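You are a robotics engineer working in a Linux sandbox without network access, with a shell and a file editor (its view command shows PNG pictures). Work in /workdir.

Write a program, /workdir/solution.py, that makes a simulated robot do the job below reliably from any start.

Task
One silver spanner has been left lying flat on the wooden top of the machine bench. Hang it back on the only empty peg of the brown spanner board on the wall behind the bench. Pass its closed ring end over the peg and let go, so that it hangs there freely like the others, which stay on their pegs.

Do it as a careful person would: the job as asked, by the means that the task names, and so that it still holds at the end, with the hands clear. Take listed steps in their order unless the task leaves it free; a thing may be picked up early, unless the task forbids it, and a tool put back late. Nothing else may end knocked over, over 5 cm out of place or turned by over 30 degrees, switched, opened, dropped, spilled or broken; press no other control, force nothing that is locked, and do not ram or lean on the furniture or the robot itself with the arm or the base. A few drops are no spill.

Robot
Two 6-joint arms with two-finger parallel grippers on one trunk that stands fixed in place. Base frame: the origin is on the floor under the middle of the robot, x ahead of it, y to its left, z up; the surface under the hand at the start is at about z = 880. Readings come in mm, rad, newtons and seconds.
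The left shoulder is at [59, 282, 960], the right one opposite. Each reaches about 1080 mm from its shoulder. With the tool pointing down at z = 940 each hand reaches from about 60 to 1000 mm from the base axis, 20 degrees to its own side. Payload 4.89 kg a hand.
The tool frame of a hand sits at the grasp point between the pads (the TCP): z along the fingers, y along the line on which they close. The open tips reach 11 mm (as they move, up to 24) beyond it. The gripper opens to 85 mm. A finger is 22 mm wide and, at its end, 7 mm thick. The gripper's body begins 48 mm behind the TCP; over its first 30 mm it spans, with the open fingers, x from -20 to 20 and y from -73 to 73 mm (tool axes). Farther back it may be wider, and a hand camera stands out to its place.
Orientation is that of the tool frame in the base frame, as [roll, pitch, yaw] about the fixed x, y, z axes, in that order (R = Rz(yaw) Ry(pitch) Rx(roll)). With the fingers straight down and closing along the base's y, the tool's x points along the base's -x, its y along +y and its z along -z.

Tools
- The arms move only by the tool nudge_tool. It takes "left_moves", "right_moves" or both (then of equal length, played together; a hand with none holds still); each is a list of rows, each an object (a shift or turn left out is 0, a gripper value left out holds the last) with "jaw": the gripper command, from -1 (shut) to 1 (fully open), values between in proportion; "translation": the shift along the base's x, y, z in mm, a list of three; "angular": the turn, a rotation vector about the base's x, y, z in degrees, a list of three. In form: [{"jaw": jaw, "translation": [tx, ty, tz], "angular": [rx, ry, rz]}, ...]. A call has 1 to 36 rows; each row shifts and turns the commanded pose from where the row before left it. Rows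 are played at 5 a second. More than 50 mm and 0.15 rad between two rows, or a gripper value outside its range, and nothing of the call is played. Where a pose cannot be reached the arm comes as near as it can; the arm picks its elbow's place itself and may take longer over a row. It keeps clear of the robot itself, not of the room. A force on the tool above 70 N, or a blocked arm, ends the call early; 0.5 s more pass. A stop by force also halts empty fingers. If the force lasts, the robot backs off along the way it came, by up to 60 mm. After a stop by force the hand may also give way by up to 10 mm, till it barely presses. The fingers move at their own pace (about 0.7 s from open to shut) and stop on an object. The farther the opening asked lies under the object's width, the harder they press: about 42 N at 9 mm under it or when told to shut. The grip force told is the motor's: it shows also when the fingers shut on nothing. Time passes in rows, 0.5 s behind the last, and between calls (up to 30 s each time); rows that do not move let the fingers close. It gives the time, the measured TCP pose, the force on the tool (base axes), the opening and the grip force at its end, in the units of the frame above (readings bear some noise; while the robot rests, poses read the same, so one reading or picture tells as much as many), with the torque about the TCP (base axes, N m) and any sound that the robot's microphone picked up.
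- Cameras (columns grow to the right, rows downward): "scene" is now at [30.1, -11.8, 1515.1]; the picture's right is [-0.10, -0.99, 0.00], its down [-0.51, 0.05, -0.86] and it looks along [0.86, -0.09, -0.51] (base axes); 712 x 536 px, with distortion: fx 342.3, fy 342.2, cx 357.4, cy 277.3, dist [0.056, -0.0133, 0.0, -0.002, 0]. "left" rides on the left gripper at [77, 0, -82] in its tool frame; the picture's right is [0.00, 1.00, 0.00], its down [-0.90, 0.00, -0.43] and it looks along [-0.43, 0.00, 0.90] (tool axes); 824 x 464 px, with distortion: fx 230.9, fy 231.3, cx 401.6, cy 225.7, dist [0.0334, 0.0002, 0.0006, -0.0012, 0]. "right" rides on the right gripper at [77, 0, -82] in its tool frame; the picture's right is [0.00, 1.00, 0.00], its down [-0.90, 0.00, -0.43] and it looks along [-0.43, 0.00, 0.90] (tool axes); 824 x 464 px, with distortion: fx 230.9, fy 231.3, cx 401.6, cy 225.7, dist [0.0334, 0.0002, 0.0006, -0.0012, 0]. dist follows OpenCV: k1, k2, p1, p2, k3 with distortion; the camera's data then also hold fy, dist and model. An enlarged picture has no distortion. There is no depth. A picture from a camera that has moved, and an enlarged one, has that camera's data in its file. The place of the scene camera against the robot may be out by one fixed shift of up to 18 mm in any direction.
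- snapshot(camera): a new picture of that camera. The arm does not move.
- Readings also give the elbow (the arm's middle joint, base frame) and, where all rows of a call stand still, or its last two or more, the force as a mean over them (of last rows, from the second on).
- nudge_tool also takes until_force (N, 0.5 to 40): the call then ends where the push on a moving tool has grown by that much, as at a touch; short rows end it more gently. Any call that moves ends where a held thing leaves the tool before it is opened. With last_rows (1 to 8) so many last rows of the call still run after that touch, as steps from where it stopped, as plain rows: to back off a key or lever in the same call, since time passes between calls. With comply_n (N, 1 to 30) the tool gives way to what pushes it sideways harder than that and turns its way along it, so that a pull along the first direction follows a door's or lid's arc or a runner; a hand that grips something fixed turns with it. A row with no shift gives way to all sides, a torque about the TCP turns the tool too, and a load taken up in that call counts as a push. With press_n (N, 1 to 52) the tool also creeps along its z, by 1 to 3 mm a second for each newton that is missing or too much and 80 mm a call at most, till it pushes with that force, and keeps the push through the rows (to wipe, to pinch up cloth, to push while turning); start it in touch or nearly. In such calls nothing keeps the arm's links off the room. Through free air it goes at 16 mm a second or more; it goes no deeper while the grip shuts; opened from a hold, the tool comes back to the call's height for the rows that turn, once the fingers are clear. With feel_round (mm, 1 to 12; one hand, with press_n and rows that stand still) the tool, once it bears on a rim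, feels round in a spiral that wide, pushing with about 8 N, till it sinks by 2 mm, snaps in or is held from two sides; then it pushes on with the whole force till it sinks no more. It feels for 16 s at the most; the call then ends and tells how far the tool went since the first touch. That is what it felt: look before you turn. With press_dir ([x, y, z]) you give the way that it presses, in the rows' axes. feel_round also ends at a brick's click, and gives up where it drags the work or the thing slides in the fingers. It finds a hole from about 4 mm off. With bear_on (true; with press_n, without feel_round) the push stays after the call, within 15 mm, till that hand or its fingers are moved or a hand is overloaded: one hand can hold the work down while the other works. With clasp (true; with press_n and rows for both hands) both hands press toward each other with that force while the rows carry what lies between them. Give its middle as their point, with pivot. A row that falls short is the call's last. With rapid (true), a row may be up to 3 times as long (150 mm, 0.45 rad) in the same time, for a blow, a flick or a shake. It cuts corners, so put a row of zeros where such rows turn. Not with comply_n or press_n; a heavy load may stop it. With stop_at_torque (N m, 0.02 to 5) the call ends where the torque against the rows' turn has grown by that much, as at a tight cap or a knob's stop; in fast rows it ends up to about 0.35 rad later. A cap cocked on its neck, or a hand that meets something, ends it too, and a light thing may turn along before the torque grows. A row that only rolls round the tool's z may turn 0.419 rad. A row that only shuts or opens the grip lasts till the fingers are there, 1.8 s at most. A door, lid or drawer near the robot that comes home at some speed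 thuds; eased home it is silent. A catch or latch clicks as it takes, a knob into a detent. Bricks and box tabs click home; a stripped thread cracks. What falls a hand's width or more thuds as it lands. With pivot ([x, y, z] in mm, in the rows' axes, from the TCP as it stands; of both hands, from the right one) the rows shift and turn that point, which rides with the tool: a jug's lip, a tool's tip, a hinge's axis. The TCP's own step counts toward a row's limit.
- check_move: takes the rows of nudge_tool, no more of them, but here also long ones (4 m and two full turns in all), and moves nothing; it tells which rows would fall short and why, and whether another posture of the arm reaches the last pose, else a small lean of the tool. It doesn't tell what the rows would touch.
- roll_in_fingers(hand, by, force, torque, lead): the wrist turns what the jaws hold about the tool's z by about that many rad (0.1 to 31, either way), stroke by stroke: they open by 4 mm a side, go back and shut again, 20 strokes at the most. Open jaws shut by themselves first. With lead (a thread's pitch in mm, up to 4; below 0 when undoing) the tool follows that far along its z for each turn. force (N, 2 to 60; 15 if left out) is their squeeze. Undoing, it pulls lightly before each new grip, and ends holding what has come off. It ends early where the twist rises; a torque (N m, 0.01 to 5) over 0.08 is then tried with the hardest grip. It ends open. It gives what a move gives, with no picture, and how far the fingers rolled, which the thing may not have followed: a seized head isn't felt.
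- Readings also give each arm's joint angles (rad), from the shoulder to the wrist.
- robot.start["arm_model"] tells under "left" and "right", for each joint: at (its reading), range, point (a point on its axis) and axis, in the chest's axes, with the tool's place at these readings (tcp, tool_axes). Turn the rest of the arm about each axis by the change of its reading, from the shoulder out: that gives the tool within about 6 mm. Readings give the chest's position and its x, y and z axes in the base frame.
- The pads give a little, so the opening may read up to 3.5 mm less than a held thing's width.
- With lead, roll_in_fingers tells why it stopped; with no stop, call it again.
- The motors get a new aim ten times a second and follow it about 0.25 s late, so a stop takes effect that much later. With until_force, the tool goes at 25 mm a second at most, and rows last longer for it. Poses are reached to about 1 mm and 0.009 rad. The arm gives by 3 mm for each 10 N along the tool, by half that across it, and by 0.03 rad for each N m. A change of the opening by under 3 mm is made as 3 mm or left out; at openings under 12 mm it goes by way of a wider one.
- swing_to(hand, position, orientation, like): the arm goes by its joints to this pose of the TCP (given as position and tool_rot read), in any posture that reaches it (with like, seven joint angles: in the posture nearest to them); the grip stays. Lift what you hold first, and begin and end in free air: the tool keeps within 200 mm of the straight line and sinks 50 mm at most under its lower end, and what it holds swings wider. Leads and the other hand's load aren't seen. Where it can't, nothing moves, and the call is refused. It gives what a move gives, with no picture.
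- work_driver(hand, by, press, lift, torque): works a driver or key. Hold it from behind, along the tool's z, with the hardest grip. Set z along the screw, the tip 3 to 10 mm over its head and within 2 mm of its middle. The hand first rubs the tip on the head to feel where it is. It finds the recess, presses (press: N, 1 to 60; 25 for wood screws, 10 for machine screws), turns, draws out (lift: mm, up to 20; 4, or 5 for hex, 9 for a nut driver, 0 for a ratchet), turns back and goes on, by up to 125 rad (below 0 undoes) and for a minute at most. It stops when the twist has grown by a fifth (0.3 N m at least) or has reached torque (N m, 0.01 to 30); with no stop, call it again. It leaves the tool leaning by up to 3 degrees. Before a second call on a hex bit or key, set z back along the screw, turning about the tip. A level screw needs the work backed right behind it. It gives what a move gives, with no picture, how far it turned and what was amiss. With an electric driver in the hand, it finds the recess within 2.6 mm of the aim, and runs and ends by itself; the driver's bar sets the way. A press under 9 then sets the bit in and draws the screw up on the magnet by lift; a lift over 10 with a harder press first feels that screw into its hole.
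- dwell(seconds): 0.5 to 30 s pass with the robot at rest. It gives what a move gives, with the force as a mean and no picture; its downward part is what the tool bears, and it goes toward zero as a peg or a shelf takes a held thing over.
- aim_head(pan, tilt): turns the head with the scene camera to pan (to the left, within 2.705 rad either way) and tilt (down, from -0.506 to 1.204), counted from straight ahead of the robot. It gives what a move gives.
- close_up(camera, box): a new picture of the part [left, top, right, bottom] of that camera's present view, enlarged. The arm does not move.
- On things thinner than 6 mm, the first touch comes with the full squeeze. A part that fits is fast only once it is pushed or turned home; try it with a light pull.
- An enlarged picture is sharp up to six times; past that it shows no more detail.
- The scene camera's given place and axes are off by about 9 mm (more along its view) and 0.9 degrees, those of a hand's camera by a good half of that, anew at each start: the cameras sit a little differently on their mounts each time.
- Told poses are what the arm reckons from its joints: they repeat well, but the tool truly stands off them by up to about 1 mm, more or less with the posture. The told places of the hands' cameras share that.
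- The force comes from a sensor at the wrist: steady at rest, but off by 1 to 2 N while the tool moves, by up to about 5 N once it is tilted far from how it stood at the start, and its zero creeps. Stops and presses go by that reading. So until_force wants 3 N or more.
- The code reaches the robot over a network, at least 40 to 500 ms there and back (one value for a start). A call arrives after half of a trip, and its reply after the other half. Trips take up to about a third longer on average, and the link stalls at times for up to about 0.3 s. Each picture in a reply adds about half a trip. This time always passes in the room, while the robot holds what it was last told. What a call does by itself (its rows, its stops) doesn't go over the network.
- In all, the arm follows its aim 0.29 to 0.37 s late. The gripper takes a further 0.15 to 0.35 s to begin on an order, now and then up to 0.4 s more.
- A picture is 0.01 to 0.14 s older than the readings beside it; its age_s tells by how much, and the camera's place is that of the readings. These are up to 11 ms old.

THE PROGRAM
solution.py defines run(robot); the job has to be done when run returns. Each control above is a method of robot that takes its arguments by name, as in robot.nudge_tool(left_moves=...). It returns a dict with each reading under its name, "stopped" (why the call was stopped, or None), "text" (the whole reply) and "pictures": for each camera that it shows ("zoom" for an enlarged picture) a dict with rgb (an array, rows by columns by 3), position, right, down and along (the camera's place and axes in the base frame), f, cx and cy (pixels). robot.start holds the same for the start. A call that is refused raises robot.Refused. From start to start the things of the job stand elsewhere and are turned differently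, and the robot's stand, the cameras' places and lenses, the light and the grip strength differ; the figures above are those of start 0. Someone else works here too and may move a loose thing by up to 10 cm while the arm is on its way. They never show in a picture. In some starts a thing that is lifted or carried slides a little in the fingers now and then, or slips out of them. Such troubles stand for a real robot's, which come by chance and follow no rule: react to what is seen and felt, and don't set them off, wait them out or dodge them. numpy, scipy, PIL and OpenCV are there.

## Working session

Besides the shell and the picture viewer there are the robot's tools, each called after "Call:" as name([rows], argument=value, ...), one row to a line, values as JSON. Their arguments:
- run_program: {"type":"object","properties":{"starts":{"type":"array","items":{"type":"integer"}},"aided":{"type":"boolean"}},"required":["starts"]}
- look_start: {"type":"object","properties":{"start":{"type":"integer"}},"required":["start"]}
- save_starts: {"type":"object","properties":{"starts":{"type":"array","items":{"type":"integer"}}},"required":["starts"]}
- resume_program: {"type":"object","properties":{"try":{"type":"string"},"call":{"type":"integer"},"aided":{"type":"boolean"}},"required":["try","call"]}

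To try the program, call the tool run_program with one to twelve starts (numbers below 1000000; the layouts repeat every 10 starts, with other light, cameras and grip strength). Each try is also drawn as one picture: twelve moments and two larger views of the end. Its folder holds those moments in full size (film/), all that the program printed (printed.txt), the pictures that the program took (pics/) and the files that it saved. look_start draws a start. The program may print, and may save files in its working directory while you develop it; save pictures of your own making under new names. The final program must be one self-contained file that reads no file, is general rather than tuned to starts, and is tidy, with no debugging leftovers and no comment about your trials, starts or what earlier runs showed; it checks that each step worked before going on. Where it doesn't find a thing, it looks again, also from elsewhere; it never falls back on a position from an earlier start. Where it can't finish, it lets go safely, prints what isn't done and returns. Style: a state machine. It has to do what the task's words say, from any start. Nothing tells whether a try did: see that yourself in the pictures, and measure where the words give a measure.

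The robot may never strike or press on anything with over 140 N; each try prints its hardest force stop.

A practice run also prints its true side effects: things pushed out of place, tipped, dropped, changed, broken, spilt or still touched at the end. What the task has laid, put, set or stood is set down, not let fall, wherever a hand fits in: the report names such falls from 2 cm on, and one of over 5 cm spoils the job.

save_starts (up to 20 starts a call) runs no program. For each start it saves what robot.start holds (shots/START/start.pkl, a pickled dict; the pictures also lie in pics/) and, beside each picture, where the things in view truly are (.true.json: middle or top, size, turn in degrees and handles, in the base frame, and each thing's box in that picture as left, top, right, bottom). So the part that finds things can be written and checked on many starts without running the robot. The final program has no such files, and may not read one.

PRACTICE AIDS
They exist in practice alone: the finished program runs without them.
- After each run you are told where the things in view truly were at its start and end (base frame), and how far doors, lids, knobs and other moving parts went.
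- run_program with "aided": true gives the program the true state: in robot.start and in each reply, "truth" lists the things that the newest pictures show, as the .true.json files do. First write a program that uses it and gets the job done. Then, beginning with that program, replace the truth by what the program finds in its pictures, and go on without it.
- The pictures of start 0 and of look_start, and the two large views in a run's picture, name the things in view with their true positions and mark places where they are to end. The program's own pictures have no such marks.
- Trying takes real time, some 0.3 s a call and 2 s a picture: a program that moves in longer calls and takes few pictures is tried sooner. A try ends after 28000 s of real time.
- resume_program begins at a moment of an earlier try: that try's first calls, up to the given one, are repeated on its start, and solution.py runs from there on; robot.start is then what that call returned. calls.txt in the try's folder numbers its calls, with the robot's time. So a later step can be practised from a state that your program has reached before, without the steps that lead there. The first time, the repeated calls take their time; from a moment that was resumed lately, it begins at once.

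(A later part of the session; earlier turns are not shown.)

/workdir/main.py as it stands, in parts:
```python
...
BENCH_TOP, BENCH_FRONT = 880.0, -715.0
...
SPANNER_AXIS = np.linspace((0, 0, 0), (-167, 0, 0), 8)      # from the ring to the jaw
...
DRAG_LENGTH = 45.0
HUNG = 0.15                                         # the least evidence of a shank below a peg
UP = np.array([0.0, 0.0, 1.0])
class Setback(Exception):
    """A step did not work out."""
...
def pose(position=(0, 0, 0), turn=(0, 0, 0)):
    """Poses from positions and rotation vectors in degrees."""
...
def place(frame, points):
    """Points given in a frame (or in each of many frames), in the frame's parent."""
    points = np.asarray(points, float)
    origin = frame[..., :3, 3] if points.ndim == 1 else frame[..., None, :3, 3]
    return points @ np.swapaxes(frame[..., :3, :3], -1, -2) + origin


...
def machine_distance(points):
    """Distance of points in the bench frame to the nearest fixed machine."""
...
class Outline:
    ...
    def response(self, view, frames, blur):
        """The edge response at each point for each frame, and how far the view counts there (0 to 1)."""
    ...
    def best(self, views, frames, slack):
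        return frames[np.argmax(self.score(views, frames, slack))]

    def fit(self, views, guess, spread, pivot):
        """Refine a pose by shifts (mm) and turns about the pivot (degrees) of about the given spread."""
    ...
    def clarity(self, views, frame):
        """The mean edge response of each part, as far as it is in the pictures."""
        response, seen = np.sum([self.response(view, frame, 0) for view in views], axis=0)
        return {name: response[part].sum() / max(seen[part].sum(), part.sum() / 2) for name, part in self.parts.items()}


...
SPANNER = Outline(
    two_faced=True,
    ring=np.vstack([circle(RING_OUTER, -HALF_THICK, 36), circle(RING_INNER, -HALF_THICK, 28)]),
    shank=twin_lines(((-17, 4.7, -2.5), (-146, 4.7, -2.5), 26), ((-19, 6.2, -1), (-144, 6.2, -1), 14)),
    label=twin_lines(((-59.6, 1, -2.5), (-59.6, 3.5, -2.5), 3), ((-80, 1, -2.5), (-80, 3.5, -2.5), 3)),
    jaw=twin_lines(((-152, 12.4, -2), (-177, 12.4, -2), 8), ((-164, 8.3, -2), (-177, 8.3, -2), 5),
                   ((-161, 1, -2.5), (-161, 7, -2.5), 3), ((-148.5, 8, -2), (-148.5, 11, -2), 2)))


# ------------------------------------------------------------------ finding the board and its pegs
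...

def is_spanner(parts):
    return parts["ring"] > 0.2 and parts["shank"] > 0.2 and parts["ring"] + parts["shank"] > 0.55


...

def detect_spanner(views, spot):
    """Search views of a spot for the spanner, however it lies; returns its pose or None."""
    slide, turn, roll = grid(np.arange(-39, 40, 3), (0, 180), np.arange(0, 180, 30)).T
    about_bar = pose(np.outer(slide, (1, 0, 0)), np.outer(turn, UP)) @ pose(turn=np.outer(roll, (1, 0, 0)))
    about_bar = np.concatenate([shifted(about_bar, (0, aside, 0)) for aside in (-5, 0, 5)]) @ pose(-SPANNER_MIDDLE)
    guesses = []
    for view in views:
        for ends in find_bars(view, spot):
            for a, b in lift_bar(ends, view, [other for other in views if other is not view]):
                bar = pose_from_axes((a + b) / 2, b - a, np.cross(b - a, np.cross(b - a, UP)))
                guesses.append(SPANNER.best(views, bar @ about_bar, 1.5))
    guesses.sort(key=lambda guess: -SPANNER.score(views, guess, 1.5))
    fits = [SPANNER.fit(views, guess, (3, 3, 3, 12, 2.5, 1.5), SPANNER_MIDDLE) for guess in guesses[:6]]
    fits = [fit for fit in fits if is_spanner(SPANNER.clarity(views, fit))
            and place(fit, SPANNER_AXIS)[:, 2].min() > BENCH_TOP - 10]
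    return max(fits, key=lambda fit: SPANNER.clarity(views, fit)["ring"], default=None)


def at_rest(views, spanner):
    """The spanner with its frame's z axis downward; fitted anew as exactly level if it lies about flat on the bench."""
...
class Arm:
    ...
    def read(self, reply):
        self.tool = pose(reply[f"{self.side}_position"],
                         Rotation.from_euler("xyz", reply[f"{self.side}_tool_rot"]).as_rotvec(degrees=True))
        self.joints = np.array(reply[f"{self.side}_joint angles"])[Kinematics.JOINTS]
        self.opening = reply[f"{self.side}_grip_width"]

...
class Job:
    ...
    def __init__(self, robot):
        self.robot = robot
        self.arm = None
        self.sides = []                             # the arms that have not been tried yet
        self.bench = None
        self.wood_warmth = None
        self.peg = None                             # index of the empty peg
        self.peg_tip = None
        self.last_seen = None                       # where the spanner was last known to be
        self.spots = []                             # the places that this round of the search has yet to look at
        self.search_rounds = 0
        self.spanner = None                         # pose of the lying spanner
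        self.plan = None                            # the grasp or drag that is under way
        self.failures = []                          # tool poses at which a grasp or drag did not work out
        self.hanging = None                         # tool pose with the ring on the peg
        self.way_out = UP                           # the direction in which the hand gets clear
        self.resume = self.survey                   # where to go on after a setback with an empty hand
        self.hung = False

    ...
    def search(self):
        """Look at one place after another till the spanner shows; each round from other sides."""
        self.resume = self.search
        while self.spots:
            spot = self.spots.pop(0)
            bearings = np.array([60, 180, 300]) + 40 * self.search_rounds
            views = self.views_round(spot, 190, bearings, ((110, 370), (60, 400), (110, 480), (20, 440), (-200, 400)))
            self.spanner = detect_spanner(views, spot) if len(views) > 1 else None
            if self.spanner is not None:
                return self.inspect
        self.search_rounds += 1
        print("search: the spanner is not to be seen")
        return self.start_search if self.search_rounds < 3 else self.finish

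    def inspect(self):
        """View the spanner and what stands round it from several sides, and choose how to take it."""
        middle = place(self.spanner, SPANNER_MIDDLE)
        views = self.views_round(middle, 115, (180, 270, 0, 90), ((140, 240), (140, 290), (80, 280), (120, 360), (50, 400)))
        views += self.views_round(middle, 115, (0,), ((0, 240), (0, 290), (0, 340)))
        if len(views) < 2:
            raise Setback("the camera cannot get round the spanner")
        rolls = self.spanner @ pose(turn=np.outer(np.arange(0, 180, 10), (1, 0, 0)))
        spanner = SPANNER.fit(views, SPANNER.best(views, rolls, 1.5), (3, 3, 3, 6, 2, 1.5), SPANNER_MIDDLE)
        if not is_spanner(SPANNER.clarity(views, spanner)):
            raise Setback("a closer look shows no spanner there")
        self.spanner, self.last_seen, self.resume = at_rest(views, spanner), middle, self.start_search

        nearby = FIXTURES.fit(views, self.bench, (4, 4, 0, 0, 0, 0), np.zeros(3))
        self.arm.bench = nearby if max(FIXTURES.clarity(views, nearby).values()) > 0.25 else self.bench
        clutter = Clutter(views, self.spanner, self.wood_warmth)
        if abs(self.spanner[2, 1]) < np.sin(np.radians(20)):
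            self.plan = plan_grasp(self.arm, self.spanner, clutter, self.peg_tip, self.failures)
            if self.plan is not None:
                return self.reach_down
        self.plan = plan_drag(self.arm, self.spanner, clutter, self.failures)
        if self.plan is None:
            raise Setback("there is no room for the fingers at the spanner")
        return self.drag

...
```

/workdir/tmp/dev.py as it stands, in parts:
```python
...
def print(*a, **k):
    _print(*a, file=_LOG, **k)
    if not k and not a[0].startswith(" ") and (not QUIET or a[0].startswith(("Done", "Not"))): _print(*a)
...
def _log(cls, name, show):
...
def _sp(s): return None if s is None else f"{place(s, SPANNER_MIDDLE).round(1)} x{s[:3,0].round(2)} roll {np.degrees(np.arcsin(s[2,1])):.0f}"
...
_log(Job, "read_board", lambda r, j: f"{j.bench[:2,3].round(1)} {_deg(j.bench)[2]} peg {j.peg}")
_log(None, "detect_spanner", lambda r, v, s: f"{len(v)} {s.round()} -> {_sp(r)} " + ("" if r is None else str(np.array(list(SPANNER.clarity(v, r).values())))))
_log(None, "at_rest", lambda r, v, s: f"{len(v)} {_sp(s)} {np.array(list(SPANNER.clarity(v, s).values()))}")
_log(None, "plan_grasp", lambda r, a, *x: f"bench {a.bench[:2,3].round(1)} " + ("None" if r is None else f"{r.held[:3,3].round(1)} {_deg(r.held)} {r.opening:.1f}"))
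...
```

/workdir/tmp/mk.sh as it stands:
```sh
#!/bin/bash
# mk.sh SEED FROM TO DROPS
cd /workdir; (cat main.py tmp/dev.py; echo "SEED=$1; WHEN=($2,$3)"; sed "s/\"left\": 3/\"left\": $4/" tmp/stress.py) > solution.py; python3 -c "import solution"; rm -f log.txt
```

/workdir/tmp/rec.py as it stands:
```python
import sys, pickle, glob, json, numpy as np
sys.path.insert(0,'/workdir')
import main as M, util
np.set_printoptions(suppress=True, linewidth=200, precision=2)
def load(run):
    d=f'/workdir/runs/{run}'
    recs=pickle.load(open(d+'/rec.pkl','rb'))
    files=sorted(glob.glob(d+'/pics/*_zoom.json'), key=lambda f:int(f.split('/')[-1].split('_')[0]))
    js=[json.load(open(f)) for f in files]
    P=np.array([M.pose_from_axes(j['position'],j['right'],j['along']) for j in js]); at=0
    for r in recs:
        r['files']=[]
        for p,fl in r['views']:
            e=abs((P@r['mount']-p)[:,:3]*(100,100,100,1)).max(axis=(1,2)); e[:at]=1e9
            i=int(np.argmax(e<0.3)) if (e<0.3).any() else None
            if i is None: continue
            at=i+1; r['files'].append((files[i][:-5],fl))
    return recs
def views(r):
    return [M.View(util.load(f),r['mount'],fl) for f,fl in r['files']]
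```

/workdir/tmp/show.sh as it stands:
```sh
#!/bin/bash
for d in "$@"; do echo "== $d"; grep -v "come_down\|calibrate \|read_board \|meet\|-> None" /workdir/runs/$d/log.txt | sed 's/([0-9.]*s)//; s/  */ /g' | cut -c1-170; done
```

```bash
cd /workdir && cat > tmp/t_fp2.py <<'E'
import sys; sys.path.insert(0,'/workdir/tmp')
from rec import *
res=pickle.load(open('tmp/fp.pkl','rb'))
T0={3:(373,0,883),5:(732,-378,883),7:None}
def sectors(v,f):
    resp,seen=np.sum([M.SPANNER.response(x,f,0) for x in v],axis=0)
    c=resp/np.maximum(seen,0.5)
    ring=M.SPANNER.parts['ring']; t=M.SPANNER.tangents
    cross=ring&(abs(t[:,0])<0.72)
    idx=np.arange(len(c))
    return c[cross&(idx<36)].mean(), c[cross&(idx>=36)].mean(), c[ring&~cross&(idx<36)].mean(), c[ring&~cross&(idx>=36)].mean()
for run,i,r,fits in res:
    v=views(r); tr=r['truth'][0] if r['truth'] else None
    shown=[]
    for f in sorted(fits,key=lambda f:-M.SPANNER.clarity(v,f)['ring']):
        p=M.SPANNER.clarity(v,f); mid=M.place(f,M.SPANNER_MIDDLE)
        if not M.is_spanner(p) or M.place(f,M.SPANNER_AXIS)[:,2].min()<870: continue
        if any(np.linalg.norm(mid-s)<15 for s in shown): continue
        shown.append(mid)
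        d=np.nan if tr is None else np.linalg.norm(mid-tr)
        print(run[:3],run[-1],i,len(v),'%4.0f'%d,M.place(np.linalg.inv(r['bench']),mid).round(),'roll %3.0f pitch %3.0f'%(np.degrees(np.arcsin(f[2,1])),np.degrees(np.arcsin(f[2,0]))),np.array(list(p.values())),np.array(sectors(v,f)))
E
python3 tmp/t_fp2.py
```

```text
019 0 0 3    0 [-658. -159.  883.] roll  -1 pitch  -0 [0.63 0.65 0.14 0.51] [0.61 0.63 0.67 0.59]
019 0 3 3    1 [-576. -190.  884.] roll   3 pitch   1 [0.75 0.57 0.54 0.47] [0.69 0.77 0.74 0.8 ]
019 0 6 3    2 [-84. -35. 884.] roll  -2 pitch   1 [ 0.65  0.59 -0.32  0.56] [0.5  0.68 0.7  0.71]
019 1 0 3    2 [-598. -150.  883.] roll  -0 pitch   1 [0.7  0.63 0.36 0.48] [0.71 0.69 0.69 0.7 ]
019 1 3 3    2 [-424. -278.  885.] roll   3 pitch   0 [ 0.68  0.67 -0.44  0.42] [0.62 0.65 0.77 0.68]
019 1 6 3    1 [-205. -154.  884.] roll   6 pitch   0 [ 0.54  0.53 -0.31  0.54] [0.53 0.5  0.58 0.55]
019 1 9 3    2 [-294. -357.  883.] roll  -6 pitch   1 [ 0.51  0.56 -0.41  0.46] [0.55 0.57 0.48 0.45]
019 5 0 3    4 [-404. -152.  886.] roll   3 pitch   0 [0.53 0.54 0.71 0.7 ] [0.41 0.56 0.56 0.59]
019 5 0 3  222 [-583.  -26.  929.] roll -85 pitch   4 [0.3  0.59 0.33 0.36] [0.11 0.16 0.39 0.55]
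019 5 3 3    5 [-194. -339.  885.] roll   2 pitch   0 [0.82 0.66 0.51 0.46] [0.81 0.86 0.75 0.87]
019 5 6 3    8 [-273.  -55.  889.] roll -75 pitch   4 [ 0.27  0.64 -0.14  0.08] [0.04 0.09 0.47 0.48]
019 5 6 3   13 [-264.  -54.  904.] roll -37 pitch  -3 [ 0.22  0.61 -0.18  0.28] [0.15 0.24 0.15 0.38]
019 5 9 2   11 [-265.  -55.  901.] roll -58 pitch  -6 [ 0.32  0.6  -0.3   0.18] [0.19 0.16 0.38 0.55]
019 5 9 2   22 [-262.  -42.  874.] roll -63 pitch   1 [0.31 0.59 0.1  0.11] [0.22 0.08 0.4  0.55]
019 5 9 2  170 [-417. -124.  933.] roll -55 pitch   6 [0.25 0.61 0.05 0.38] [0.03 0.05 0.41 0.52]
019 5 12 2    8 [-264.  -54.  891.] roll  -1 pitch  -2 [0.66 0.56 0.73 0.42] [0.6  0.63 0.67 0.75]
019 5 12 2  162 [-409. -117.  914.] roll -56 pitch   6 [0.22 0.52 0.05 0.41] [0.03 0.01 0.37 0.48]
019 5 15 2    6 [-265.  -53.  887.] roll  -5 pitch  -0 [0.63 0.59 0.55 0.48] [0.6  0.58 0.66 0.68]
019 5 15 2  160 [-412. -121.  883.] roll -57 pitch   7 [ 0.29  0.6  -0.02  0.36] [0.16 0.   0.52 0.46]
019 5 15 2  171 [-417. -120.  927.] roll -55 pitch   8 [0.26 0.61 0.08 0.38] [0.07 0.05 0.38 0.57]
019 5 18 2    4 [-266.  -53.  883.] roll   3 pitch   0 [0.74 0.53 0.76 0.53] [0.7  0.81 0.68 0.81]
019 5 18 2  157 [-408. -119.  905.] roll -57 pitch   5 [ 0.27  0.6  -0.06  0.37] [ 0.09 -0.    0.48  0.51]
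020 3 0 3    2 [-618. -150.  882.] roll  -1 pitch   0 [0.71 0.67 0.42 0.58] [0.81 0.71 0.62 0.73]
020 3 1 3    2 [-618. -150.  883.] roll  -1 pitch   0 [0.83 0.68 0.31 0.74] [0.87 0.86 0.74 0.86]
020 3 1 3  123 [-706. -233.  879.] roll   3 pitch   3 [ 0.81  0.69 -0.56  0.17] [0.72 0.85 0.83 0.86]
020 3 1 3  113 [-662. -245.  918.] roll  10 pitch  26 [0.27 0.75 0.25 0.55] [0.22 0.22 0.33 0.32]
020 3 2 3  624 [  -2. -249.  885.] roll -34 pitch   9 [ 0.25  0.51 -0.25  0.37] [-0.    0.01  0.47  0.52]
020 3 4 3  642 [-167. -605.  904.] roll -67 pitch  12 [ 0.25  0.6  -0.33  0.33] [-0.02 -0.02  0.47  0.59]
020 3 4 3  669 [-125. -602.  902.] roll -42 pitch  15 [ 0.25  0.59 -0.3   0.29] [-0.02  0.12  0.42  0.51]
020 3 5 3  407 [-517. -542.  913.] roll -38 pitch   3 [ 0.26  0.62 -0.47  0.26] [0.03 0.05 0.34 0.64]
020 3 5 3  380 [-722. -505.  962.] roll -63 pitch  -7 [ 0.23  0.39 -0.19  0.27] [0.11 0.19 0.3  0.32]
020 3 6 3  613 [-590.  464.  881.] roll -60 pitch  -1 [0.27 0.42 0.32 0.42] [0.21 0.24 0.25 0.39]
020 3 6 3  136 [-585.  -23.  923.] roll -68 pitch  17 [0.2  0.52 0.21 0.31] [0.11 0.02 0.29 0.39]
020 3 7 3  371 [-542. -434. 1107.] roll -83 pitch   5 [0.45 0.62 0.11 0.33] [0.18 0.15 0.69 0.82]
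020 3 7 3  374 [-545. -446. 1098.] roll -75 pitch  14 [ 0.44  0.63 -0.01  0.5 ] [0.15 0.18 0.65 0.82]
020 3 7 3  385 [-547. -461. 1096.] roll -84 pitch   3 [0.39 0.66 0.09 0.33] [0.18 0.1  0.61 0.66]
020 3 7 3  376 [-555. -464. 1077.] roll -85 pitch   4 [0.37 0.68 0.19 0.36] [0.09 0.1  0.61 0.69]
020 3 7 3  437 [-549. -517. 1108.] roll -70 pitch   2 [ 0.36  0.52 -0.24  0.18] [0.16 0.27 0.5  0.49]
020 3 8 3    3 [-618. -151.  883.] roll  -4 pitch   1 [0.66 0.6  0.51 0.51] [0.69 0.69 0.65 0.68]
020 3 9 3    3 [-618. -150.  883.] roll   0 pitch   0 [0.82 0.61 0.8  0.71] [0.88 0.8  0.77 0.84]
020 3 10 3  623 [   3. -207.  879.] roll -30 pitch   5 [ 0.29  0.51 -0.24  0.33] [0.07 0.08 0.45 0.55]
020 3 10 3  629 [  3. -44. 879.] roll -30 pitch   4 [0.28 0.68 0.08 0.53] [0.1  0.04 0.43 0.56]
020 3 12 3  609 [-214. -604.  910.] roll -69 pitch -14 [ 0.23  0.57 -0.3   0.34] [0.1  0.03 0.35 0.45]
020 3 12 3  711 [   4. -494.  884.] roll -88 pitch   2 [ 0.21  0.65 -0.45  0.18] [-0.04 -0.04  0.41  0.52]
020 3 13 3  224 [-523. -349.  915.] roll -68 pitch   2 [0.26 0.45 0.12 0.31] [0.24 0.31 0.19 0.35]
020 3 13 3  378 [-552. -511.  965.] roll -66 pitch  -4 [ 0.25  0.46 -0.1   0.18] [ 0.1  -0.01  0.43  0.49]
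020 3 14 3  405 [-782.  221.  907.] roll -70 pitch  20 [0.28 0.59 0.28 0.53] [0.09 0.05 0.46 0.52]
020 3 15 3  378 [-545. -450. 1099.] roll -39 pitch  15 [ 0.32  0.57 -0.21  0.3 ] [ 0.1  -0.    0.51  0.67]
020 3 15 3  563 [-449. -648. 1081.] roll -82 pitch   4 [ 0.2   0.64 -0.37  0.22] [ 0.   -0.06  0.33  0.54]
020 5 0 3    1 [-405. -148.  884.] roll   1 pitch   0 [0.55 0.6  0.72 0.72] [0.39 0.61 0.6  0.63]
020 5 0 3  224 [-584.  -21.  929.] roll -87 pitch   3 [0.31 0.6  0.32 0.37] [0.11 0.18 0.42 0.57]
020 5 1 3    2 [-405. -149.  884.] roll   1 pitch  -1 [0.75 0.67 0.27 0.49] [0.75 0.77 0.78 0.68]
020 5 2 3    4 [-403. -151.  884.] roll  -1 pitch  -1 [0.84 0.72 0.24 0.59] [0.85 0.86 0.81 0.85]
020 5 2 3  416 [   7. -197.  882.] roll -89 pitch  -1 [ 0.27  0.68 -0.35  0.32] [ 0.01 -0.01  0.45  0.65]
020 5 3 3    1 [-405. -149.  884.] roll  -1 pitch   0 [0.56 0.62 0.73 0.73] [0.4  0.63 0.59 0.63]
020 5 3 3  224 [-584.  -21.  929.] roll -87 pitch   3 [0.32 0.61 0.32 0.38] [0.14 0.17 0.42 0.57]
020 5 4 3    2 [-404. -149.  883.] roll   1 pitch  -0 [0.75 0.67 0.34 0.42] [0.73 0.76 0.79 0.72]
020 5 8 3    4 [-404. -151.  883.] roll  -4 pitch  -0 [0.85 0.74 0.26 0.6 ] [0.85 0.88 0.82 0.87]
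020 5 8 3  417 [   4. -228.  890.] roll -80 pitch  10 [ 0.25  0.63 -0.48  0.33] [0.05 0.03 0.41 0.51]
020 7 0 3    1 [-625. -151.  882.] roll  -2 pitch   0 [0.79 0.69 0.57 0.64] [0.77 0.84 0.74 0.79]
020 7 1 3    1 [-626. -151.  883.] roll   0 pitch   0 [0.83 0.71 0.47 0.78] [0.84 0.89 0.86 0.74]
020 7 1 3  114 [-702. -234.  882.] roll   2 pitch   0 [ 0.83  0.57 -0.66  0.18] [0.86 0.73 0.82 0.9 ]
020 7 2 3  667 [   7. -368.  883.] roll -84 pitch   6 [ 0.26  0.65 -0.34  0.23] [0.01 0.01 0.5  0.53]
020 7 4 3  647 [-159. -599.  917.] roll -45 pitch  -0 [ 0.24  0.63 -0.27  0.33] [ 0.01 -0.01  0.44  0.54]
020 7 5 3  392 [-509. -525.  910.] roll -37 pitch   6 [ 0.27  0.65 -0.54  0.29] [0.08 0.04 0.41 0.52]
020 7 5 3  344 [-720. -472.  962.] roll -60 pitch -10 [ 0.22  0.37 -0.11  0.28] [0.14 0.2  0.31 0.26]
020 7 5 3  397 [-500. -528.  897.] roll -84 pitch   4 [ 0.22  0.67 -0.34  0.4 ] [-0.04 -0.03  0.52  0.42]
020 7 6 3  282 [-705.  119.  880.] roll -63 pitch   3 [ 0.35  0.64 -0.21  0.24] [0.18 0.14 0.49 0.62]
020 7 7 3  379 [-544. -451. 1100.] roll -71 pitch  18 [0.51 0.62 0.23 0.55] [0.39 0.2  0.7  0.71]
020 7 7 3  436 [-545. -518. 1104.] roll -69 pitch   4 [ 0.36  0.52 -0.31  0.16] [0.17 0.23 0.51 0.52]
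020 7 8 3    0 [-625. -151.  883.] roll  -1 pitch   1 [0.68 0.64 0.6  0.58] [0.79 0.71 0.65 0.48]
020 7 9 3    1 [-625. -152.  884.] roll   0 pitch   1 [0.84 0.59 0.72 0.77] [0.81 0.89 0.84 0.84]
020 7 10 3  682 [   8. -408.  880.] roll -86 pitch   4 [0.32 0.75 0.01 0.27] [0.06 0.05 0.55 0.54]
020 7 11 3    1 [-624. -151.  882.] roll  -3 pitch   0 [0.78 0.66 0.56 0.67] [0.76 0.84 0.75 0.77]
020 7 12 3  113 [-701. -234.  883.] roll   1 pitch   0 [ 0.83  0.57 -0.67  0.16] [0.84 0.72 0.87 0.89]
020 7 12 3    1 [-626. -151.  883.] roll   0 pitch   0 [0.83 0.7  0.48 0.78] [0.86 0.87 0.84 0.72]
020 7 16 3  392 [-510. -526.  911.] roll -37 pitch   5 [ 0.28  0.65 -0.53  0.26] [0.09 0.04 0.44 0.51]
020 7 16 3  399 [-500. -530.  898.] roll -84 pitch   3 [ 0.23  0.65 -0.35  0.36] [-0.   -0.01  0.47  0.48]
020 7 24 3  699 [  11. -443.  873.] roll -89 pitch  -0 [0.28 0.69 0.08 0.54] [0.01 0.09 0.45 0.6 ]
020 7 30 3    1 [-624. -151.  883.] roll   1 pitch   1 [0.7  0.64 0.59 0.57] [0.8  0.72 0.7  0.49]
020 7 31 3    2 [-624. -152.  885.] roll   1 pitch  -0 [0.84 0.6  0.74 0.74] [0.8  0.9  0.86 0.82]
020 7 54 3  689 [  10. -419.  875.] roll -88 pitch   0 [0.25 0.73 0.07 0.48] [-0.05 -0.01  0.5   0.56]
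020 7 94 3  282 [-706.  118.  880.] roll -62 pitch   3 [ 0.35  0.6  -0.22  0.23] [0.17 0.16 0.5  0.59]
020 7 125 3  658 [-144. -600.  916.] roll -45 pitch  -1 [ 0.26  0.64 -0.3   0.28] [0.04 0.02 0.44 0.58]
020 7 125 3  649 [-161. -605.  914.] roll -70 pitch   5 [ 0.23  0.59 -0.29  0.32] [-0.02 -0.01  0.42  0.56]
020 7 125 3  681 [-119. -606.  906.] roll -66 pitch  15 [ 0.21  0.56 -0.25  0.34] [ 0.05 -0.01  0.37  0.41]
```

```bash
cd /workdir && cat > tmp/t_ins.py <<'E'
import sys; sys.path.insert(0,'/workdir/tmp')
from rec import *
if 'arcs' not in M.SPANNER.parts: M.SPANNER.parts['arcs']=M.SPANNER.parts['ring']&(abs(M.SPANNER.tangents[:,0])<0.72)
def inspects(run):
    recs=[r for r in load(run) if r['reach']==115]
    for a,b in zip(recs[::2],recs[1::2]):
        yield a, views(a)+views(b)
if __name__=='__main__':
  for run in sys.argv[1:]:
    for r,v in inspects(run):
        if len(v)<2: print('few'); continue
        rolls=r['guess']@M.pose(turn=np.outer(np.arange(0,180,10),(1,0,0)))
        f=M.SPANNER.fit(v,M.SPANNER.best(v,rolls,1.5),(3,3,3,6,2,1.5),M.SPANNER_MIDDLE)
        mid=M.place(f,M.SPANNER_MIDDLE); g=M.at_rest(v,f)
        d=np.nan if not r['truth'] else np.linalg.norm(mid-r['truth'][0])
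        print(run[:3],run[9:],len(v),'%4.0f'%d,M.place(np.linalg.inv(r['bench']),mid).round(),'roll %3.0f pitch %3.0f'%(np.degrees(np.arcsin(f[2,1])),np.degrees(np.arcsin(f[2,0]))),np.array(list(M.SPANNER.clarity(v,f).values())),np.array(list(M.SPANNER.clarity(v,g).values())), r['truth'] and r['truth'][2])
E
python3 tmp/t_ins.py 019_start0 019_start1 019_start5; grep -h "face_up\|inspect TRUE" runs/018_*/log.txt | grep -B1 ", 90, " | cut -c1-140 | head -20
```

```text
019 0 5    1 [-658. -159.  884.] roll  -0 pitch   0 [0.62 0.62 0.64 0.47 0.62] [0.58 0.62 0.56 0.47 0.61] 0
019 0 5    1 [-577. -190.  884.] roll   1 pitch   0 [0.64 0.59 0.57 0.43 0.67] [0.6  0.59 0.43 0.45 0.63] 0
019 0 4    2 [-84. -34. 885.] roll   0 pitch   0 [ 0.6   0.62 -0.28  0.51  0.55] [ 0.55  0.61 -0.29  0.49  0.51] 180
019 1 5    1 [-599. -149.  884.] roll  -1 pitch   0 [0.61 0.6  0.37 0.53 0.6 ] [0.6  0.61 0.3  0.53 0.59] 0
019 1 5    1 [-425. -277.  884.] roll   1 pitch   1 [ 0.5   0.57 -0.35  0.44  0.5 ] [ 0.47  0.56 -0.36  0.46  0.47] 180
019 1 5    2 [-205. -153.  885.] roll   1 pitch  -0 [ 0.6   0.54 -0.26  0.55  0.57] [ 0.56  0.52 -0.28  0.54  0.53] 180
019 1 5    2 [-292. -357.  882.] roll  -2 pitch   1 [ 0.66  0.58 -0.36  0.48  0.67] [ 0.64  0.57 -0.34  0.38  0.65] 180
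019 5 5    2 [-404. -152.  884.] roll   3 pitch   0 [0.63 0.58 0.49 0.54 0.64] [0.62 0.58 0.43 0.53 0.62] 0
019 5 5    4 [-195. -337.  886.] roll   0 pitch   0 [0.6  0.66 0.38 0.37 0.58] [0.57 0.59 0.16 0.43 0.55] 0
019 5 2   40 [-277.  -50.  853.] roll -73 pitch  13 [0.37 0.7  0.01 0.46 0.17] [0.37 0.7  0.01 0.46 0.17] 90
019 5 3   12 [-266.  -56.  903.] roll -63 pitch  -5 [ 0.3   0.67 -0.24  0.17  0.12] [ 0.3   0.67 -0.24  0.17  0.12] 90
019 5 3    5 [-262.  -53.  887.] roll -13 pitch  -1 [0.52 0.58 0.72 0.51 0.52] [0.5  0.55 0.64 0.58 0.51] 0
019 5 2    5 [-265.  -52.  887.] roll  -6 pitch  -1 [0.57 0.63 0.85 0.55 0.56] [0.49 0.6  0.58 0.61 0.47] 0
019 5 2    5 [-265.  -52.  887.] roll  -1 pitch  -1 [0.55 0.61 0.84 0.57 0.53] [0.5  0.61 0.57 0.57 0.5 ] 0
INSPECT     face_up [ 421.7 -492.3 1095.6] x[-0.65 -0.7   0.31] roll 64 (0.0s)
    inspect TRUE [[801.0, -836.0, 893.0], 63.0, 90, [878.0, 908.0]] (3.4s)
INSPECT     face_up [ 420.4 -489.2 1097.6] x[-0.63 -0.71  0.32] roll 64 (0.0s)
    inspect TRUE [[801.0, -836.0, 893.0], 63.0, 90, [878.0, 908.0]] (3.2s)
INSPECT     face_up [ 419.8 -489.8 1096.8] x[-0.63 -0.7   0.32] roll 64 (0.0s)
    inspect TRUE [[801.0, -836.0, 893.0], 63.0, 90, [878.0, 908.0]] (3.2s)
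INSPECT     face_up [ 419.9 -490.3 1099.2] x[-0.63 -0.71  0.33] roll 64 (0.0s)
    inspect TRUE [[801.0, -836.0, 893.0], 63.0, 90, [878.0, 908.0]] (2.9s)
INSPECT     face_up [ 420.3 -489.5 1098.5] x[-0.63 -0.7   0.33] roll 63 (0.0s)
    inspect TRUE [[801.0, -836.0, 893.0], 63.0, 90, [878.0, 908.0]] (3.5s)
INSPECT     face_up [ 420.2 -490.1 1099.4] x[-0.63 -0.71  0.33] roll 64 (0.0s)
    inspect TRUE [[801.0, -836.0, 893.0], 63.0, 90, [878.0, 908.0]] (3.8s)
INSPECT     face_up [ 420.  -489.6 1097.4] x[-0.63 -0.71  0.32] roll 64 (0.0s)
    inspect TRUE [[801.0, -836.0, 893.0], 63.0, 90, [878.0, 908.0]] (3.4s)
INSPECT     face_up [ 420.  -489.3 1098.8] x[-0.63 -0.71  0.33] roll 64 (0.0s)
    inspect TRUE [[801.0, -836.0, 893.0], 63.0, 90, [878.0, 908.0]] (3.1s)
--
INSPECT     face_up [ 685.7 -164.4  902.7] x[0.69 0.68 0.26] roll -67 (0.0s)
    inspect TRUE [[801.0, -836.0, 893.0], 63.0, 90, [878.0, 908.0]] (6.0s)
--
```

```bash
cd /workdir && python3 - <<'E'
s=open('main.py').read()
def rep(a,b,n=1):
    global s
    assert s.count(a)==n,(a,s.count(a))
    s=s.replace(a,b)
rep('''((-161, 1, -2.5), (-161, 7, -2.5), 3), ((-148.5, 8, -2), (-148.5, 11, -2), 2)))
''','''((-161, 1, -2.5), (-161, 7, -2.5), 3), ((-148.5, 8, -2), (-148.5, 11, -2), 2)))
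SPANNER.parts["arcs"] = SPANNER.parts["ring"] & (abs(SPANNER.tangents[:, 0]) < 0.72)    # across the shank's way
''')
rep('''def is_spanner(parts):
    return parts["ring"] > 0.2 and parts["shank"] > 0.2 and parts["ring"] + parts["shank"] > 0.55
''','''def likeness(views, spanner, bench):
    """How well the views bear out a spanner at a pose: PLAIN or more if it lies open to view, 0 if not at all.

    In between, it may be a spanner that is on edge or partly hidden, or some other straight thing.
    """
    parts, on_bench = SPANNER.clarity(views, spanner), place(np.linalg.inv(bench) @ spanner, SPANNER_AXIS)
    weakest = min(parts["arcs"], parts["shank"], parts["jaw"])
    lies = on_bench[:, 2].min() > BENCH_TOP - 12 and on_bench[:, 0].mean() > BENCH_FRONT
    shows = parts["ring"] > 0.22 and parts["shank"] > 0.35
    solid = weakest < PLAIN and np.median(machine_distance(on_bench)) < 0
    return max(weakest, 0.01) if lies and shows and not solid else 0.0
''')
rep('''def detect_spanner(views, spot):
    """Search views of a spot for the spanner, however it lies; returns its pose or None."""''','''def detect_spanner(views, spot, bench):
    """Search views of a spot for the spanner, however it lies; returns the best likeness and its pose."""''')
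rep('''    fits = [fit for fit in fits if is_spanner(SPANNER.clarity(views, fit))
            and place(fit, SPANNER_AXIS)[:, 2].min() > BENCH_TOP - 10]
    return max(fits, key=lambda fit: SPANNER.clarity(views, fit)["ring"], default=None)
''','''    return max([(likeness(views, fit, bench), fit) for fit in fits], key=lambda found: found[0], default=(0.0, None))
''')
rep('''HUNG = 0.15 ''','''PLAIN = 0.33                                        # the likeness from which on a spanner is not in doubt
HUNG = 0.15 ''')
rep('''        self.search_rounds = 0
''','''        self.doubtful = []                          # poses of things that might be the spanner
        self.search_rounds = 0
''')
rep('''        """Look at one place after another till the spanner shows; each round from other sides."""''','''        """Look at one place after another till the spanner shows, then at what might be it, then from other sides."""''')
rep('''            self.spanner = detect_spanner(views, spot) if len(views) > 1 else None
            if self.spanner is not None:
                return self.inspect
''','''            found, self.spanner = detect_spanner(views, spot, self.bench) if len(views) > 1 else (0.0, None)
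            if found >= PLAIN:
                return self.inspect
            if found:
                self.doubtful.append(self.spanner)
        if self.doubtful:
            self.spanner = self.doubtful.pop(0)
            return self.inspect
''')
rep('''        if not is_spanner(SPANNER.clarity(views, spanner)):
            raise Setback("a closer look shows no spanner there")
''','''        found = likeness(views, spanner, self.bench)
        if not found:
            raise Setback("a closer look shows no spanner there")
        if found >= PLAIN:
            self.doubtful, self.search_rounds = [], 0
''')
open('main.py','w').write(s)
E
cat > tmp/t_fp3.py <<'E'
import sys; sys.path.insert(0,'/workdir/tmp')
from rec import *
res=pickle.load(open('tmp/fp.pkl','rb'))
n=0
for run,i,r,fits in res:
    v=views(r); tr=r['truth'][0] if r['truth'] else None
    l,f=max([(M.likeness(v,f,r['bench']),f) for f in fits],key=lambda x:x[0],default=(0,None))
    if not l: n+=1; continue
    mid=M.place(f,M.SPANNER_MIDDLE); d=np.linalg.norm(mid-tr)
    if d<10 and l>M.PLAIN: print('%.2f'%l,end=' '); continue
    print('\n',run,i,'%.2f %4.0f'%(l,d),M.place(np.linalg.inv(r['bench']),mid).round(),'roll %3.0f pitch %3.0f'%(np.degrees(np.arcsin(f[2,1])),np.degrees(np.arcsin(f[2,0]))),np.array(list(M.SPANNER.clarity(v,f).values())))
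print(n)
E
python3 tmp/t_fp3.py; tmp/show.sh 019_start5 | tail -32
```

```text
0.51 0.47 0.56 0.48 0.43 0.51 0.48 0.48 0.46 0.35 
 019_start5 9 0.18   11 [-265.  -55.  901.] roll -58 pitch  -6 [ 0.32  0.6  -0.3   0.18  0.18]
0.43 0.48 0.53 0.58 0.68 
 020_start3 2 0.01  624 [  -2. -249.  885.] roll -34 pitch   9 [ 0.25  0.51 -0.25  0.37  0.  ]

 020_start3 4 0.04  669 [-125. -602.  902.] roll -42 pitch  15 [ 0.25  0.59 -0.3   0.29  0.04]

 020_start3 6 0.22  611 [-589.  462.  875.] roll -59 pitch   4 [0.25 0.42 0.29 0.38 0.22]

 020_start3 7 0.16  371 [-542. -434. 1107.] roll -83 pitch   5 [0.45 0.62 0.11 0.33 0.16]
0.51 0.61 
 020_start3 12 0.07  609 [-214. -604.  910.] roll -69 pitch -14 [ 0.23  0.57 -0.3   0.34  0.07]

 020_start3 15 0.06  370 [-550. -448. 1089.] roll -75 pitch   2 [ 0.31  0.65 -0.24  0.2   0.06]
0.49 0.49 0.59 0.50 0.43 0.60 0.65 0.71 
 020_start7 4 0.01  647 [-159. -599.  917.] roll -45 pitch  -0 [ 0.24  0.63 -0.27  0.33  0.  ]

 020_start7 6 0.16  282 [-705.  119.  880.] roll -63 pitch   3 [ 0.35  0.64 -0.21  0.24  0.16]

 020_start7 7 0.18  430 [-550. -517. 1098.] roll -70 pitch   2 [ 0.32  0.54 -0.28  0.22  0.18]
0.58 0.59 0.66 0.71 0.57 0.60 
 020_start7 94 0.16  282 [-706.  118.  880.] roll -62 pitch   3 [ 0.35  0.6  -0.22  0.23  0.16]

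 020_start7 125 0.03  658 [-144. -600.  916.] roll -45 pitch  -1 [ 0.26  0.64 -0.3   0.28  0.03]
10
REACH_DOWN reach_down: the fingers came down on something
RECOVER recover tool [ 872. -419. 1009.] w 22.3 last [ 900. -408. 887.] 
START_SEARCH detect_spanner 2 [ 900. -408. 880.] -> [ 898.5 -407.6 883.2] x[0.91 0.42 0. ] roll 3 [0.74 0.53 0.76 0.53] 
INSPECT face_up [ 900.2 -407. 887.2] x[ 0.9 0.43 -0.02] roll -1 
 plan_grasp bench [1123.5 -559.8] [-114.5 0.7 42.8] [ -15.7 0. -179.3] 22.9 
 inspect TRUE [[899.0, -404.0, 883.0], -65.0, 0, [879.0, 887.0]] 
REACH_DOWN TAKE LIFT CARRY LAY_DOWN lay_down: there is no free place to set the spanner down
RECOVER recover tool [ 866. -421. 1042.] w 13.3 last [ 898. -408. 883.] 
CARRY LAY_DOWN lay_down: there is no free place to set the spanner down
RECOVER recover tool [ 866. -421. 1082.] w 12.8 last [ 898. -408. 883.] 
CARRY LAY_DOWN lay_down: there is no free place to set the spanner down
RECOVER recover tool [ 866. -421. 1082.] w 12.8 last [ 898. -408. 883.] 
CARRY LAY_DOWN lay_down: there is no free place to set the spanner down
RECOVER recover tool [ 866. -421. 1082.] w 12.8 last [ 898. -408. 883.] 
CARRY LAY_DOWN lay_down: there is no free place to set the spanner down
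RECOVER recover tool [ 866. -421. 1082.] w 12.8 last [ 898. -408. 883.] 
CARRY LAY_DOWN lay_down: there is no free place to set the spanner down
RECOVER recover tool [ 866. -421. 1082.] w 12.8 last [ 898. -408. 883.] 
CARRY LAY_DOWN lay_down: there is no free place to set the spanner down
RECOVER recover tool [ 866. -421. 1082.] w 12.8 last [ 898. -408. 883.] 
CARRY LAY_DOWN lay_down: there is no free place to set the spanner down
RECOVER recover tool [ 866. -421. 1082.] w 12.8 last [ 898. -408. 883.] 
CARRY LAY_DOWN lay_down: there is no free place to set the spanner down
RECOVER recover tool [ 866. -421. 1082.] w 12.8 last [ 898. -408. 883.] 
CARRY LAY_DOWN lay_down: there is no free place to set the spanner down
RECOVER recover tool [ 866. -421. 1082.] w 12.8 last [ 898. -408. 883.] 
CARRY LAY_DOWN lay_down: there is no free place to set the spanner down
RECOVER recover tool [ 866. -421. 1082.] w 12.8 last [ 898. -408. 883.] 
CARRY LAY_DOWN lay_down: there is no free place to set the spanner down
FINISH RECOVER recover tool [ 866. -421. 1082.] w 12.8 last [ 898. -408. 883.] 
LAY_DOWN finish: there is no free place to set the spanner down
Not done: the spanner is not on its peg.
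```

```bash
cd /workdir && python3 - <<'E'
s=open('main.py').read()
def rep(a,b,n=1):
    global s
    assert s.count(a)==n,(a,s.count(a))
    s=s.replace(a,b)
rep('''        if not found:
            raise Setback("a closer look''','''        if found < FAINT:
            raise Setback("a closer look''')
rep('''PLAIN = 0.33                                        # the likeness from which on a spanner is not in doubt
''','''FAINT, PLAIN = 0.08, 0.33                           # the least likeness of a spanner, and one beyond doubt
''')
open('main.py','w').write(s)
s=open('tmp/dev.py').read()
a=s.index('_log(None, "detect_spanner"'); b=s.index('_log(None, "at_rest"')
s=s[:a]+'''_log(None, "detect_spanner", lambda r, v, s, b: f"{len(v)} {s.round()} -> " + ("None" if not r[0] else f"{r[0]:.2f} {_sp(r[1])}"))
'''+s[b:]
open('tmp/dev.py','w').write(s)
E
tmp/mk.sh 2 10 55 3
```

```text
(no output)
```

Call:
run_program(starts=[0,5,6], aided=true)

```text
start 0: the program ran to its end; ended at 440 s after 157 calls; force stops 0; side effects: wall spanner was dropped, not set down; picture: runs/022_start0/film.png
truly, at the start (base frame, mm): spanner middle [331.0, -11.0, 883.0], turned 33.0 degrees; seventh spanner peg top [963.0, -65.0, 1547.0], turned -90.0 degrees; arbor press ram middle [490.0, 130.0, 1175.0], slid to 0.0 (shut 0.0, open 78.0); ultrasonic bath lid middle [538.0, -350.0, 1078.0], turned to -0.0 degrees (shut 0.0, open 100.0); arbor press lever middle [612.0, 62.0, 1342.0], turned to 0.0 degrees (shut 0.0, open 124.0); ultrasonic start button middle [432.0, -360.0, 935.0], slid to -0.0 (shut 0.0, open 5.0); ultrasonic timer dial middle [429.0, -295.0, 920.0], turned to 0.0 degrees (shut 0.0, open 60.0); ultrasonic bath switch middle [424.0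, -230.0, 919.0], turned to -25.0 degrees (shut -25.0, open 25.0); drill quill middle [510.0, 630.0, 1253.0], slid to -0.0 (shut 0.0, open 70.0); cream case bearing middle [598.0, -70.0, 958.0], slid to 0.0 (shut 0.0, open 10.0); drilled mounting plate middle [480.0, 430.0, 886.0], turned 78.0 degrees; crankcase half middle [598.0, -70.0, 917.0], turned 90.0 degrees; greasy bearing middle [350.0, -450.0, 885.0], turned 90.0 degrees; shop rag middle [728.0, 392.0, 881.0], its own corners [[827.0, 288.0, 881.0], [833.0, 486.0, 881.0], [634.0, 492.0, 881.0], [628.0, 295.0, 881.0]], 100% lying open
truly, at the end (base frame, mm): spanner middle [961.0, -64.0, 1455.0], turned 96.0 degrees; seventh spanner peg top [963.0, -65.0, 1547.0], turned -90.0 degrees; arbor press ram middle [490.0, 130.0, 1175.0], slid to 0.0 (shut 0.0, open 78.0); ultrasonic bath lid middle [538.0, -350.0, 1078.0], turned to -0.0 degrees (shut 0.0, open 100.0); arbor press lever middle [612.0, 62.0, 1342.0], turned to 0.0 degrees (shut 0.0, open 124.0); ultrasonic start button middle [432.0, -360.0, 935.0], slid to -0.0 (shut 0.0, open 5.0); ultrasonic timer dial middle [429.0, -295.0, 920.0], turned to 0.0 degrees (shut 0.0, open 60.0); ultrasonic bath switch middle [424.0, -230.0, 919.0], turned to -25.0 degrees (shut -25.0, open 25.0); drill quill middle [510.0, 630.0, 1253.0], slid to -0.0 (shut 0.0, open 70.0); cream case bearing middle [598.0, -70.0, 958.0], slid to 0.0 (shut 0.0, open 10.0); drilled mounting plate middle [480.0, 430.0, 886.0], turned 78.0 degrees; crankcase half middle [598.0, -70.0, 917.0], turned 90.0 degrees; greasy bearing middle [350.0, -450.0, 885.0], turned 90.0 degrees; shop rag middle [728.0, 392.0, 881.0], its own corners [[827.0, 288.0, 881.0], [833.0, 486.0, 881.0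], [634.0, 492.0, 881.0], [628.0, 295.0, 881.0]], 100% lying open
truly, parts that move: arbor press ram slides from 0 (shut) to 78 (open) mm: 0 at the start, 0 to 0 on the way, 0 at the end; ultrasonic bath lid turns from 0 (shut) to 100 (open) degrees: -0 at the start, -0 to -0 on the way, -0 at the end; arbor press lever turns from 0 (shut) to 124 (open) degrees: 0 at the start, 0 to 0 on the way, 0 at the end; ultrasonic start button slides from 0 (shut) to 5 (open) mm: -0 at the start, -0 to -0 on the way, -0 at the end; ultrasonic timer dial turns from 0 (shut) to 60 (open) degrees: 0 at the start, 0 to 0 on the way, 0 at the end; ultrasonic bath switch turns from -25 (shut) to 25 (open) degrees: -25 at the start, -25 to -25 on the way, -25 at the end; drill quill slides from 0 (shut) to 70 (open) mm: -0 at the start, -0 to -0 on the way, -0 at the end; cream case bearing slides from 0 (shut) to 10 (open) mm: 0 at the start, 0 to 0 on the way, 0 at the end
Done: the spanner hangs on its peg.

start 5: the program ran to its end; ended at 336 s after 125 calls; force stops 0; side effects: wall spanner was dropped, not set down; picture: runs/022_start5/film.png
truly, at the start (base frame, mm): spanner middle [732.0, -378.0, 883.0], turned 45.0 degrees; seventh spanner peg top [953.0, -692.0, 1547.0], turned -135.0 degrees; arbor press ram middle [757.0, -219.0, 1175.0], slid to 0.0 (shut 0.0, open 78.0); arbor press lever middle [795.0, -354.0, 1342.0], turned to 0.0 degrees (shut 0.0, open 124.0); ultrasonic bath switch middle [456.0, -427.0, 919.0], turned to -25.0 degrees (shut -25.0, open 25.0); ultrasonic bath lid middle [451.0, -592.0, 1078.0], turned to -0.0 degrees (shut 0.0, open 100.0); ultrasonic timer dial middle [413.0, -477.0, 920.0], turned to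 -0.0 degrees (shut 0.0, open 60.0); cream case bearing middle [722.0, -467.0, 958.0], slid to 0.0 (shut 0.0, open 10.0); ultrasonic start button middle [369.0, -524.0, 935.0], slid to -0.0 (shut 0.0, open 5.0); crankcase half middle [722.0, -467.0, 917.0], turned 45.0 degrees
truly, at the end (base frame, mm): spanner middle [952.0, -690.0, 1455.0], turned 44.0 degrees; seventh spanner peg top [953.0, -692.0, 1547.0], turned -135.0 degrees; arbor press ram middle [757.0, -219.0, 1175.0], slid to 0.0 (shut 0.0, open 78.0); arbor press lever middle [795.0, -354.0, 1342.0], turned to 0.0 degrees (shut 0.0, open 124.0); ultrasonic bath switch middle [456.0, -427.0, 919.0], turned to -25.0 degrees (shut -25.0, open 25.0); ultrasonic bath lid middle [451.0, -592.0, 1078.0], turned to -0.0 degrees (shut 0.0, open 100.0); ultrasonic timer dial middle [413.0, -477.0, 920.0], turned to -0.0 degrees (shut 0.0, open 60.0); cream case bearing middle [722.0, -467.0, 958.0], slid to 0.0 (shut 0.0, open 10.0); ultrasonic start button middle [369.0, -524.0, 935.0], slid to -0.0 (shut 0.0, open 5.0); crankcase half middle [722.0, -467.0, 917.0], turned 45.0 degrees
truly, parts that move: arbor press ram slides from 0 (shut) to 78 (open) mm: 0 at the start, 0 to 0 on the way, 0 at the end; arbor press lever turns from 0 (shut) to 124 (open) degrees: 0 at the start, 0 to 0 on the way, 0 at the end; ultrasonic bath switch turns from -25 (shut) to 25 (open) degrees: -25 at the start, -25 to -25 on the way, -25 at the end; ultrasonic bath lid turns from 0 (shut) to 100 (open) degrees: -0 at the start, -0 to -0 on the way, -0 at the end; ultrasonic timer dial turns from 0 (shut) to 60 (open) degrees: -0 at the start, -0 to -0 on the way, -0 at the end; cream case bearing slides from 0 (shut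) to 10 (open) mm: 0 at the start, 0 to 0 on the way, 0 at the end; ultrasonic start button slides from 0 (shut) to 5 (open) mm: -0 at the start, -0 to -0 on the way, -0 at the end; bearings drawer slides from 0 (shut) to 336 (open) mm: 0 at the start, 0 to 0 on the way, 0 at the end
Done: the spanner hangs on its peg.

start 6: the program ran to its end; ended at 432 s after 159 calls; force stops 0; side effects: wall spanner was dropped, not set down; picture: runs/022_start6/film.png
truly, at the start (base frame, mm): spanner middle [366.0, -62.0, 883.0], turned -74.0 degrees; seventh spanner peg top [963.0, -115.0, 1547.0], turned -90.0 degrees; ultrasonic bath lid middle [538.0, -400.0, 1078.0], turned to -0.0 degrees (shut 0.0, open 100.0); arbor press ram middle [490.0, 80.0, 1175.0], slid to 0.0 (shut 0.0, open 78.0); drill quill middle [510.0, 580.0, 1253.0], slid to -0.0 (shut 0.0, open 70.0); drill guard middle [445.0, 580.0, 1215.0], turned to 0.0 degrees (shut 0.0, open 110.0); arbor press lever middle [612.0, 12.0, 1342.0], turned to 0.0 degrees (shut 0.0, open 124.0); cream case bearing middle [557.0, -120.0, 958.0], slid to 0.0 (shut 0.0, open 10.0); ultrasonic bath switch middle [424.0, -280.0, 919.0], turned to -25.0 degrees (shut -25.0, open 25.0); ultrasonic timer dial middle [429.0, -345.0, 920.0], turned to 0.0 degrees (shut 0.0, open 60.0); ultrasonic start button middle [432.0, -410.0, 935.0], slid to -0.0 (shut 0.0, open 5.0); drilled mounting plate middle [480.0, 380.0, 886.0], turned 78.0 degrees; crankcase half middle [557.0, -120.0, 917.0], turned 90.0 degrees; shop rag middle [728.0, 342.0, 881.0], its own corners [[827.0, 238.0, 881.0], [833.0, 436.0, 881.0], [634.0, 442.0, 881.0], [628.0, 245.0, 881.0]], 100% lying open; greasy bearing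 middle [350.0, -500.0, 885.0], turned 90.0 degrees
truly, at the end (base frame, mm): spanner middle [961.0, -115.0, 1455.0], turned 88.0 degrees; seventh spanner peg top [963.0, -115.0, 1547.0], turned -90.0 degrees; ultrasonic bath lid middle [538.0, -400.0, 1078.0], turned to -0.0 degrees (shut 0.0, open 100.0); arbor press ram middle [490.0, 80.0, 1175.0], slid to 0.0 (shut 0.0, open 78.0); drill quill middle [510.0, 580.0, 1253.0], slid to -0.0 (shut 0.0, open 70.0); drill guard middle [445.0, 580.0, 1215.0], turned to 0.0 degrees (shut 0.0, open 110.0); arbor press lever middle [612.0, 12.0, 1342.0], turned to 0.0 degrees (shut 0.0, open 124.0); cream case bearing middle [557.0, -120.0, 958.0], slid to 0.0 (shut 0.0, open 10.0); ultrasonic bath switch middle [424.0, -280.0, 919.0], turned to -25.0 degrees (shut -25.0, open 25.0); ultrasonic timer dial middle [429.0, -345.0, 920.0], turned to 0.0 degrees (shut 0.0, open 60.0); ultrasonic start button middle [432.0, -410.0, 935.0], slid to -0.0 (shut 0.0, open 5.0); drilled mounting plate middle [480.0, 380.0, 886.0], turned 78.0 degrees; crankcase half middle [557.0, -120.0, 917.0], turned 90.0 degrees; shop rag middle [728.0, 342.0, 881.0], its own corners [[827.0, 238.0, 881.0], [833.0, 436.0, 881.0], [634.0, 442.0, 881.0], [628.0, 245.0, 881.0]], 100% lying open; greasy bearing middle [350.0, -500.0, 885.0], turned 90.0 degrees
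truly, parts that move: ultrasonic bath lid turns from 0 (shut) to 100 (open) degrees: -0 at the start, -0 to -0 on the way, -0 at the end; arbor press ram slides from 0 (shut) to 78 (open) mm: 0 at the start, 0 to 0 on the way, 0 at the end; drill quill slides from 0 (shut) to 70 (open) mm: -0 at the start, -0 to -0 on the way, -0 at the end; drill guard turns from 0 (shut) to 110 (open) degrees: 0 at the start, 0 to 0 on the way, 0 at the end; arbor press lever turns from 0 (shut) to 124 (open) degrees: 0 at the start, 0 to 0 on the way, 0 at the end; cream case bearing slides from 0 (shut) to 10 (open) mm: 0 at the start, 0 to 0 on the way, 0 at the end; ultrasonic bath switch turns from -25 (shut) to 25 (open) degrees: -25 at the start, -25 to -25 on the way, -25 at the end; ultrasonic timer dial turns from 0 (shut) to 60 (open) degrees: 0 at the start, 0 to 0 on the way, 0 at the end
Done: the spanner hangs on its peg.
```

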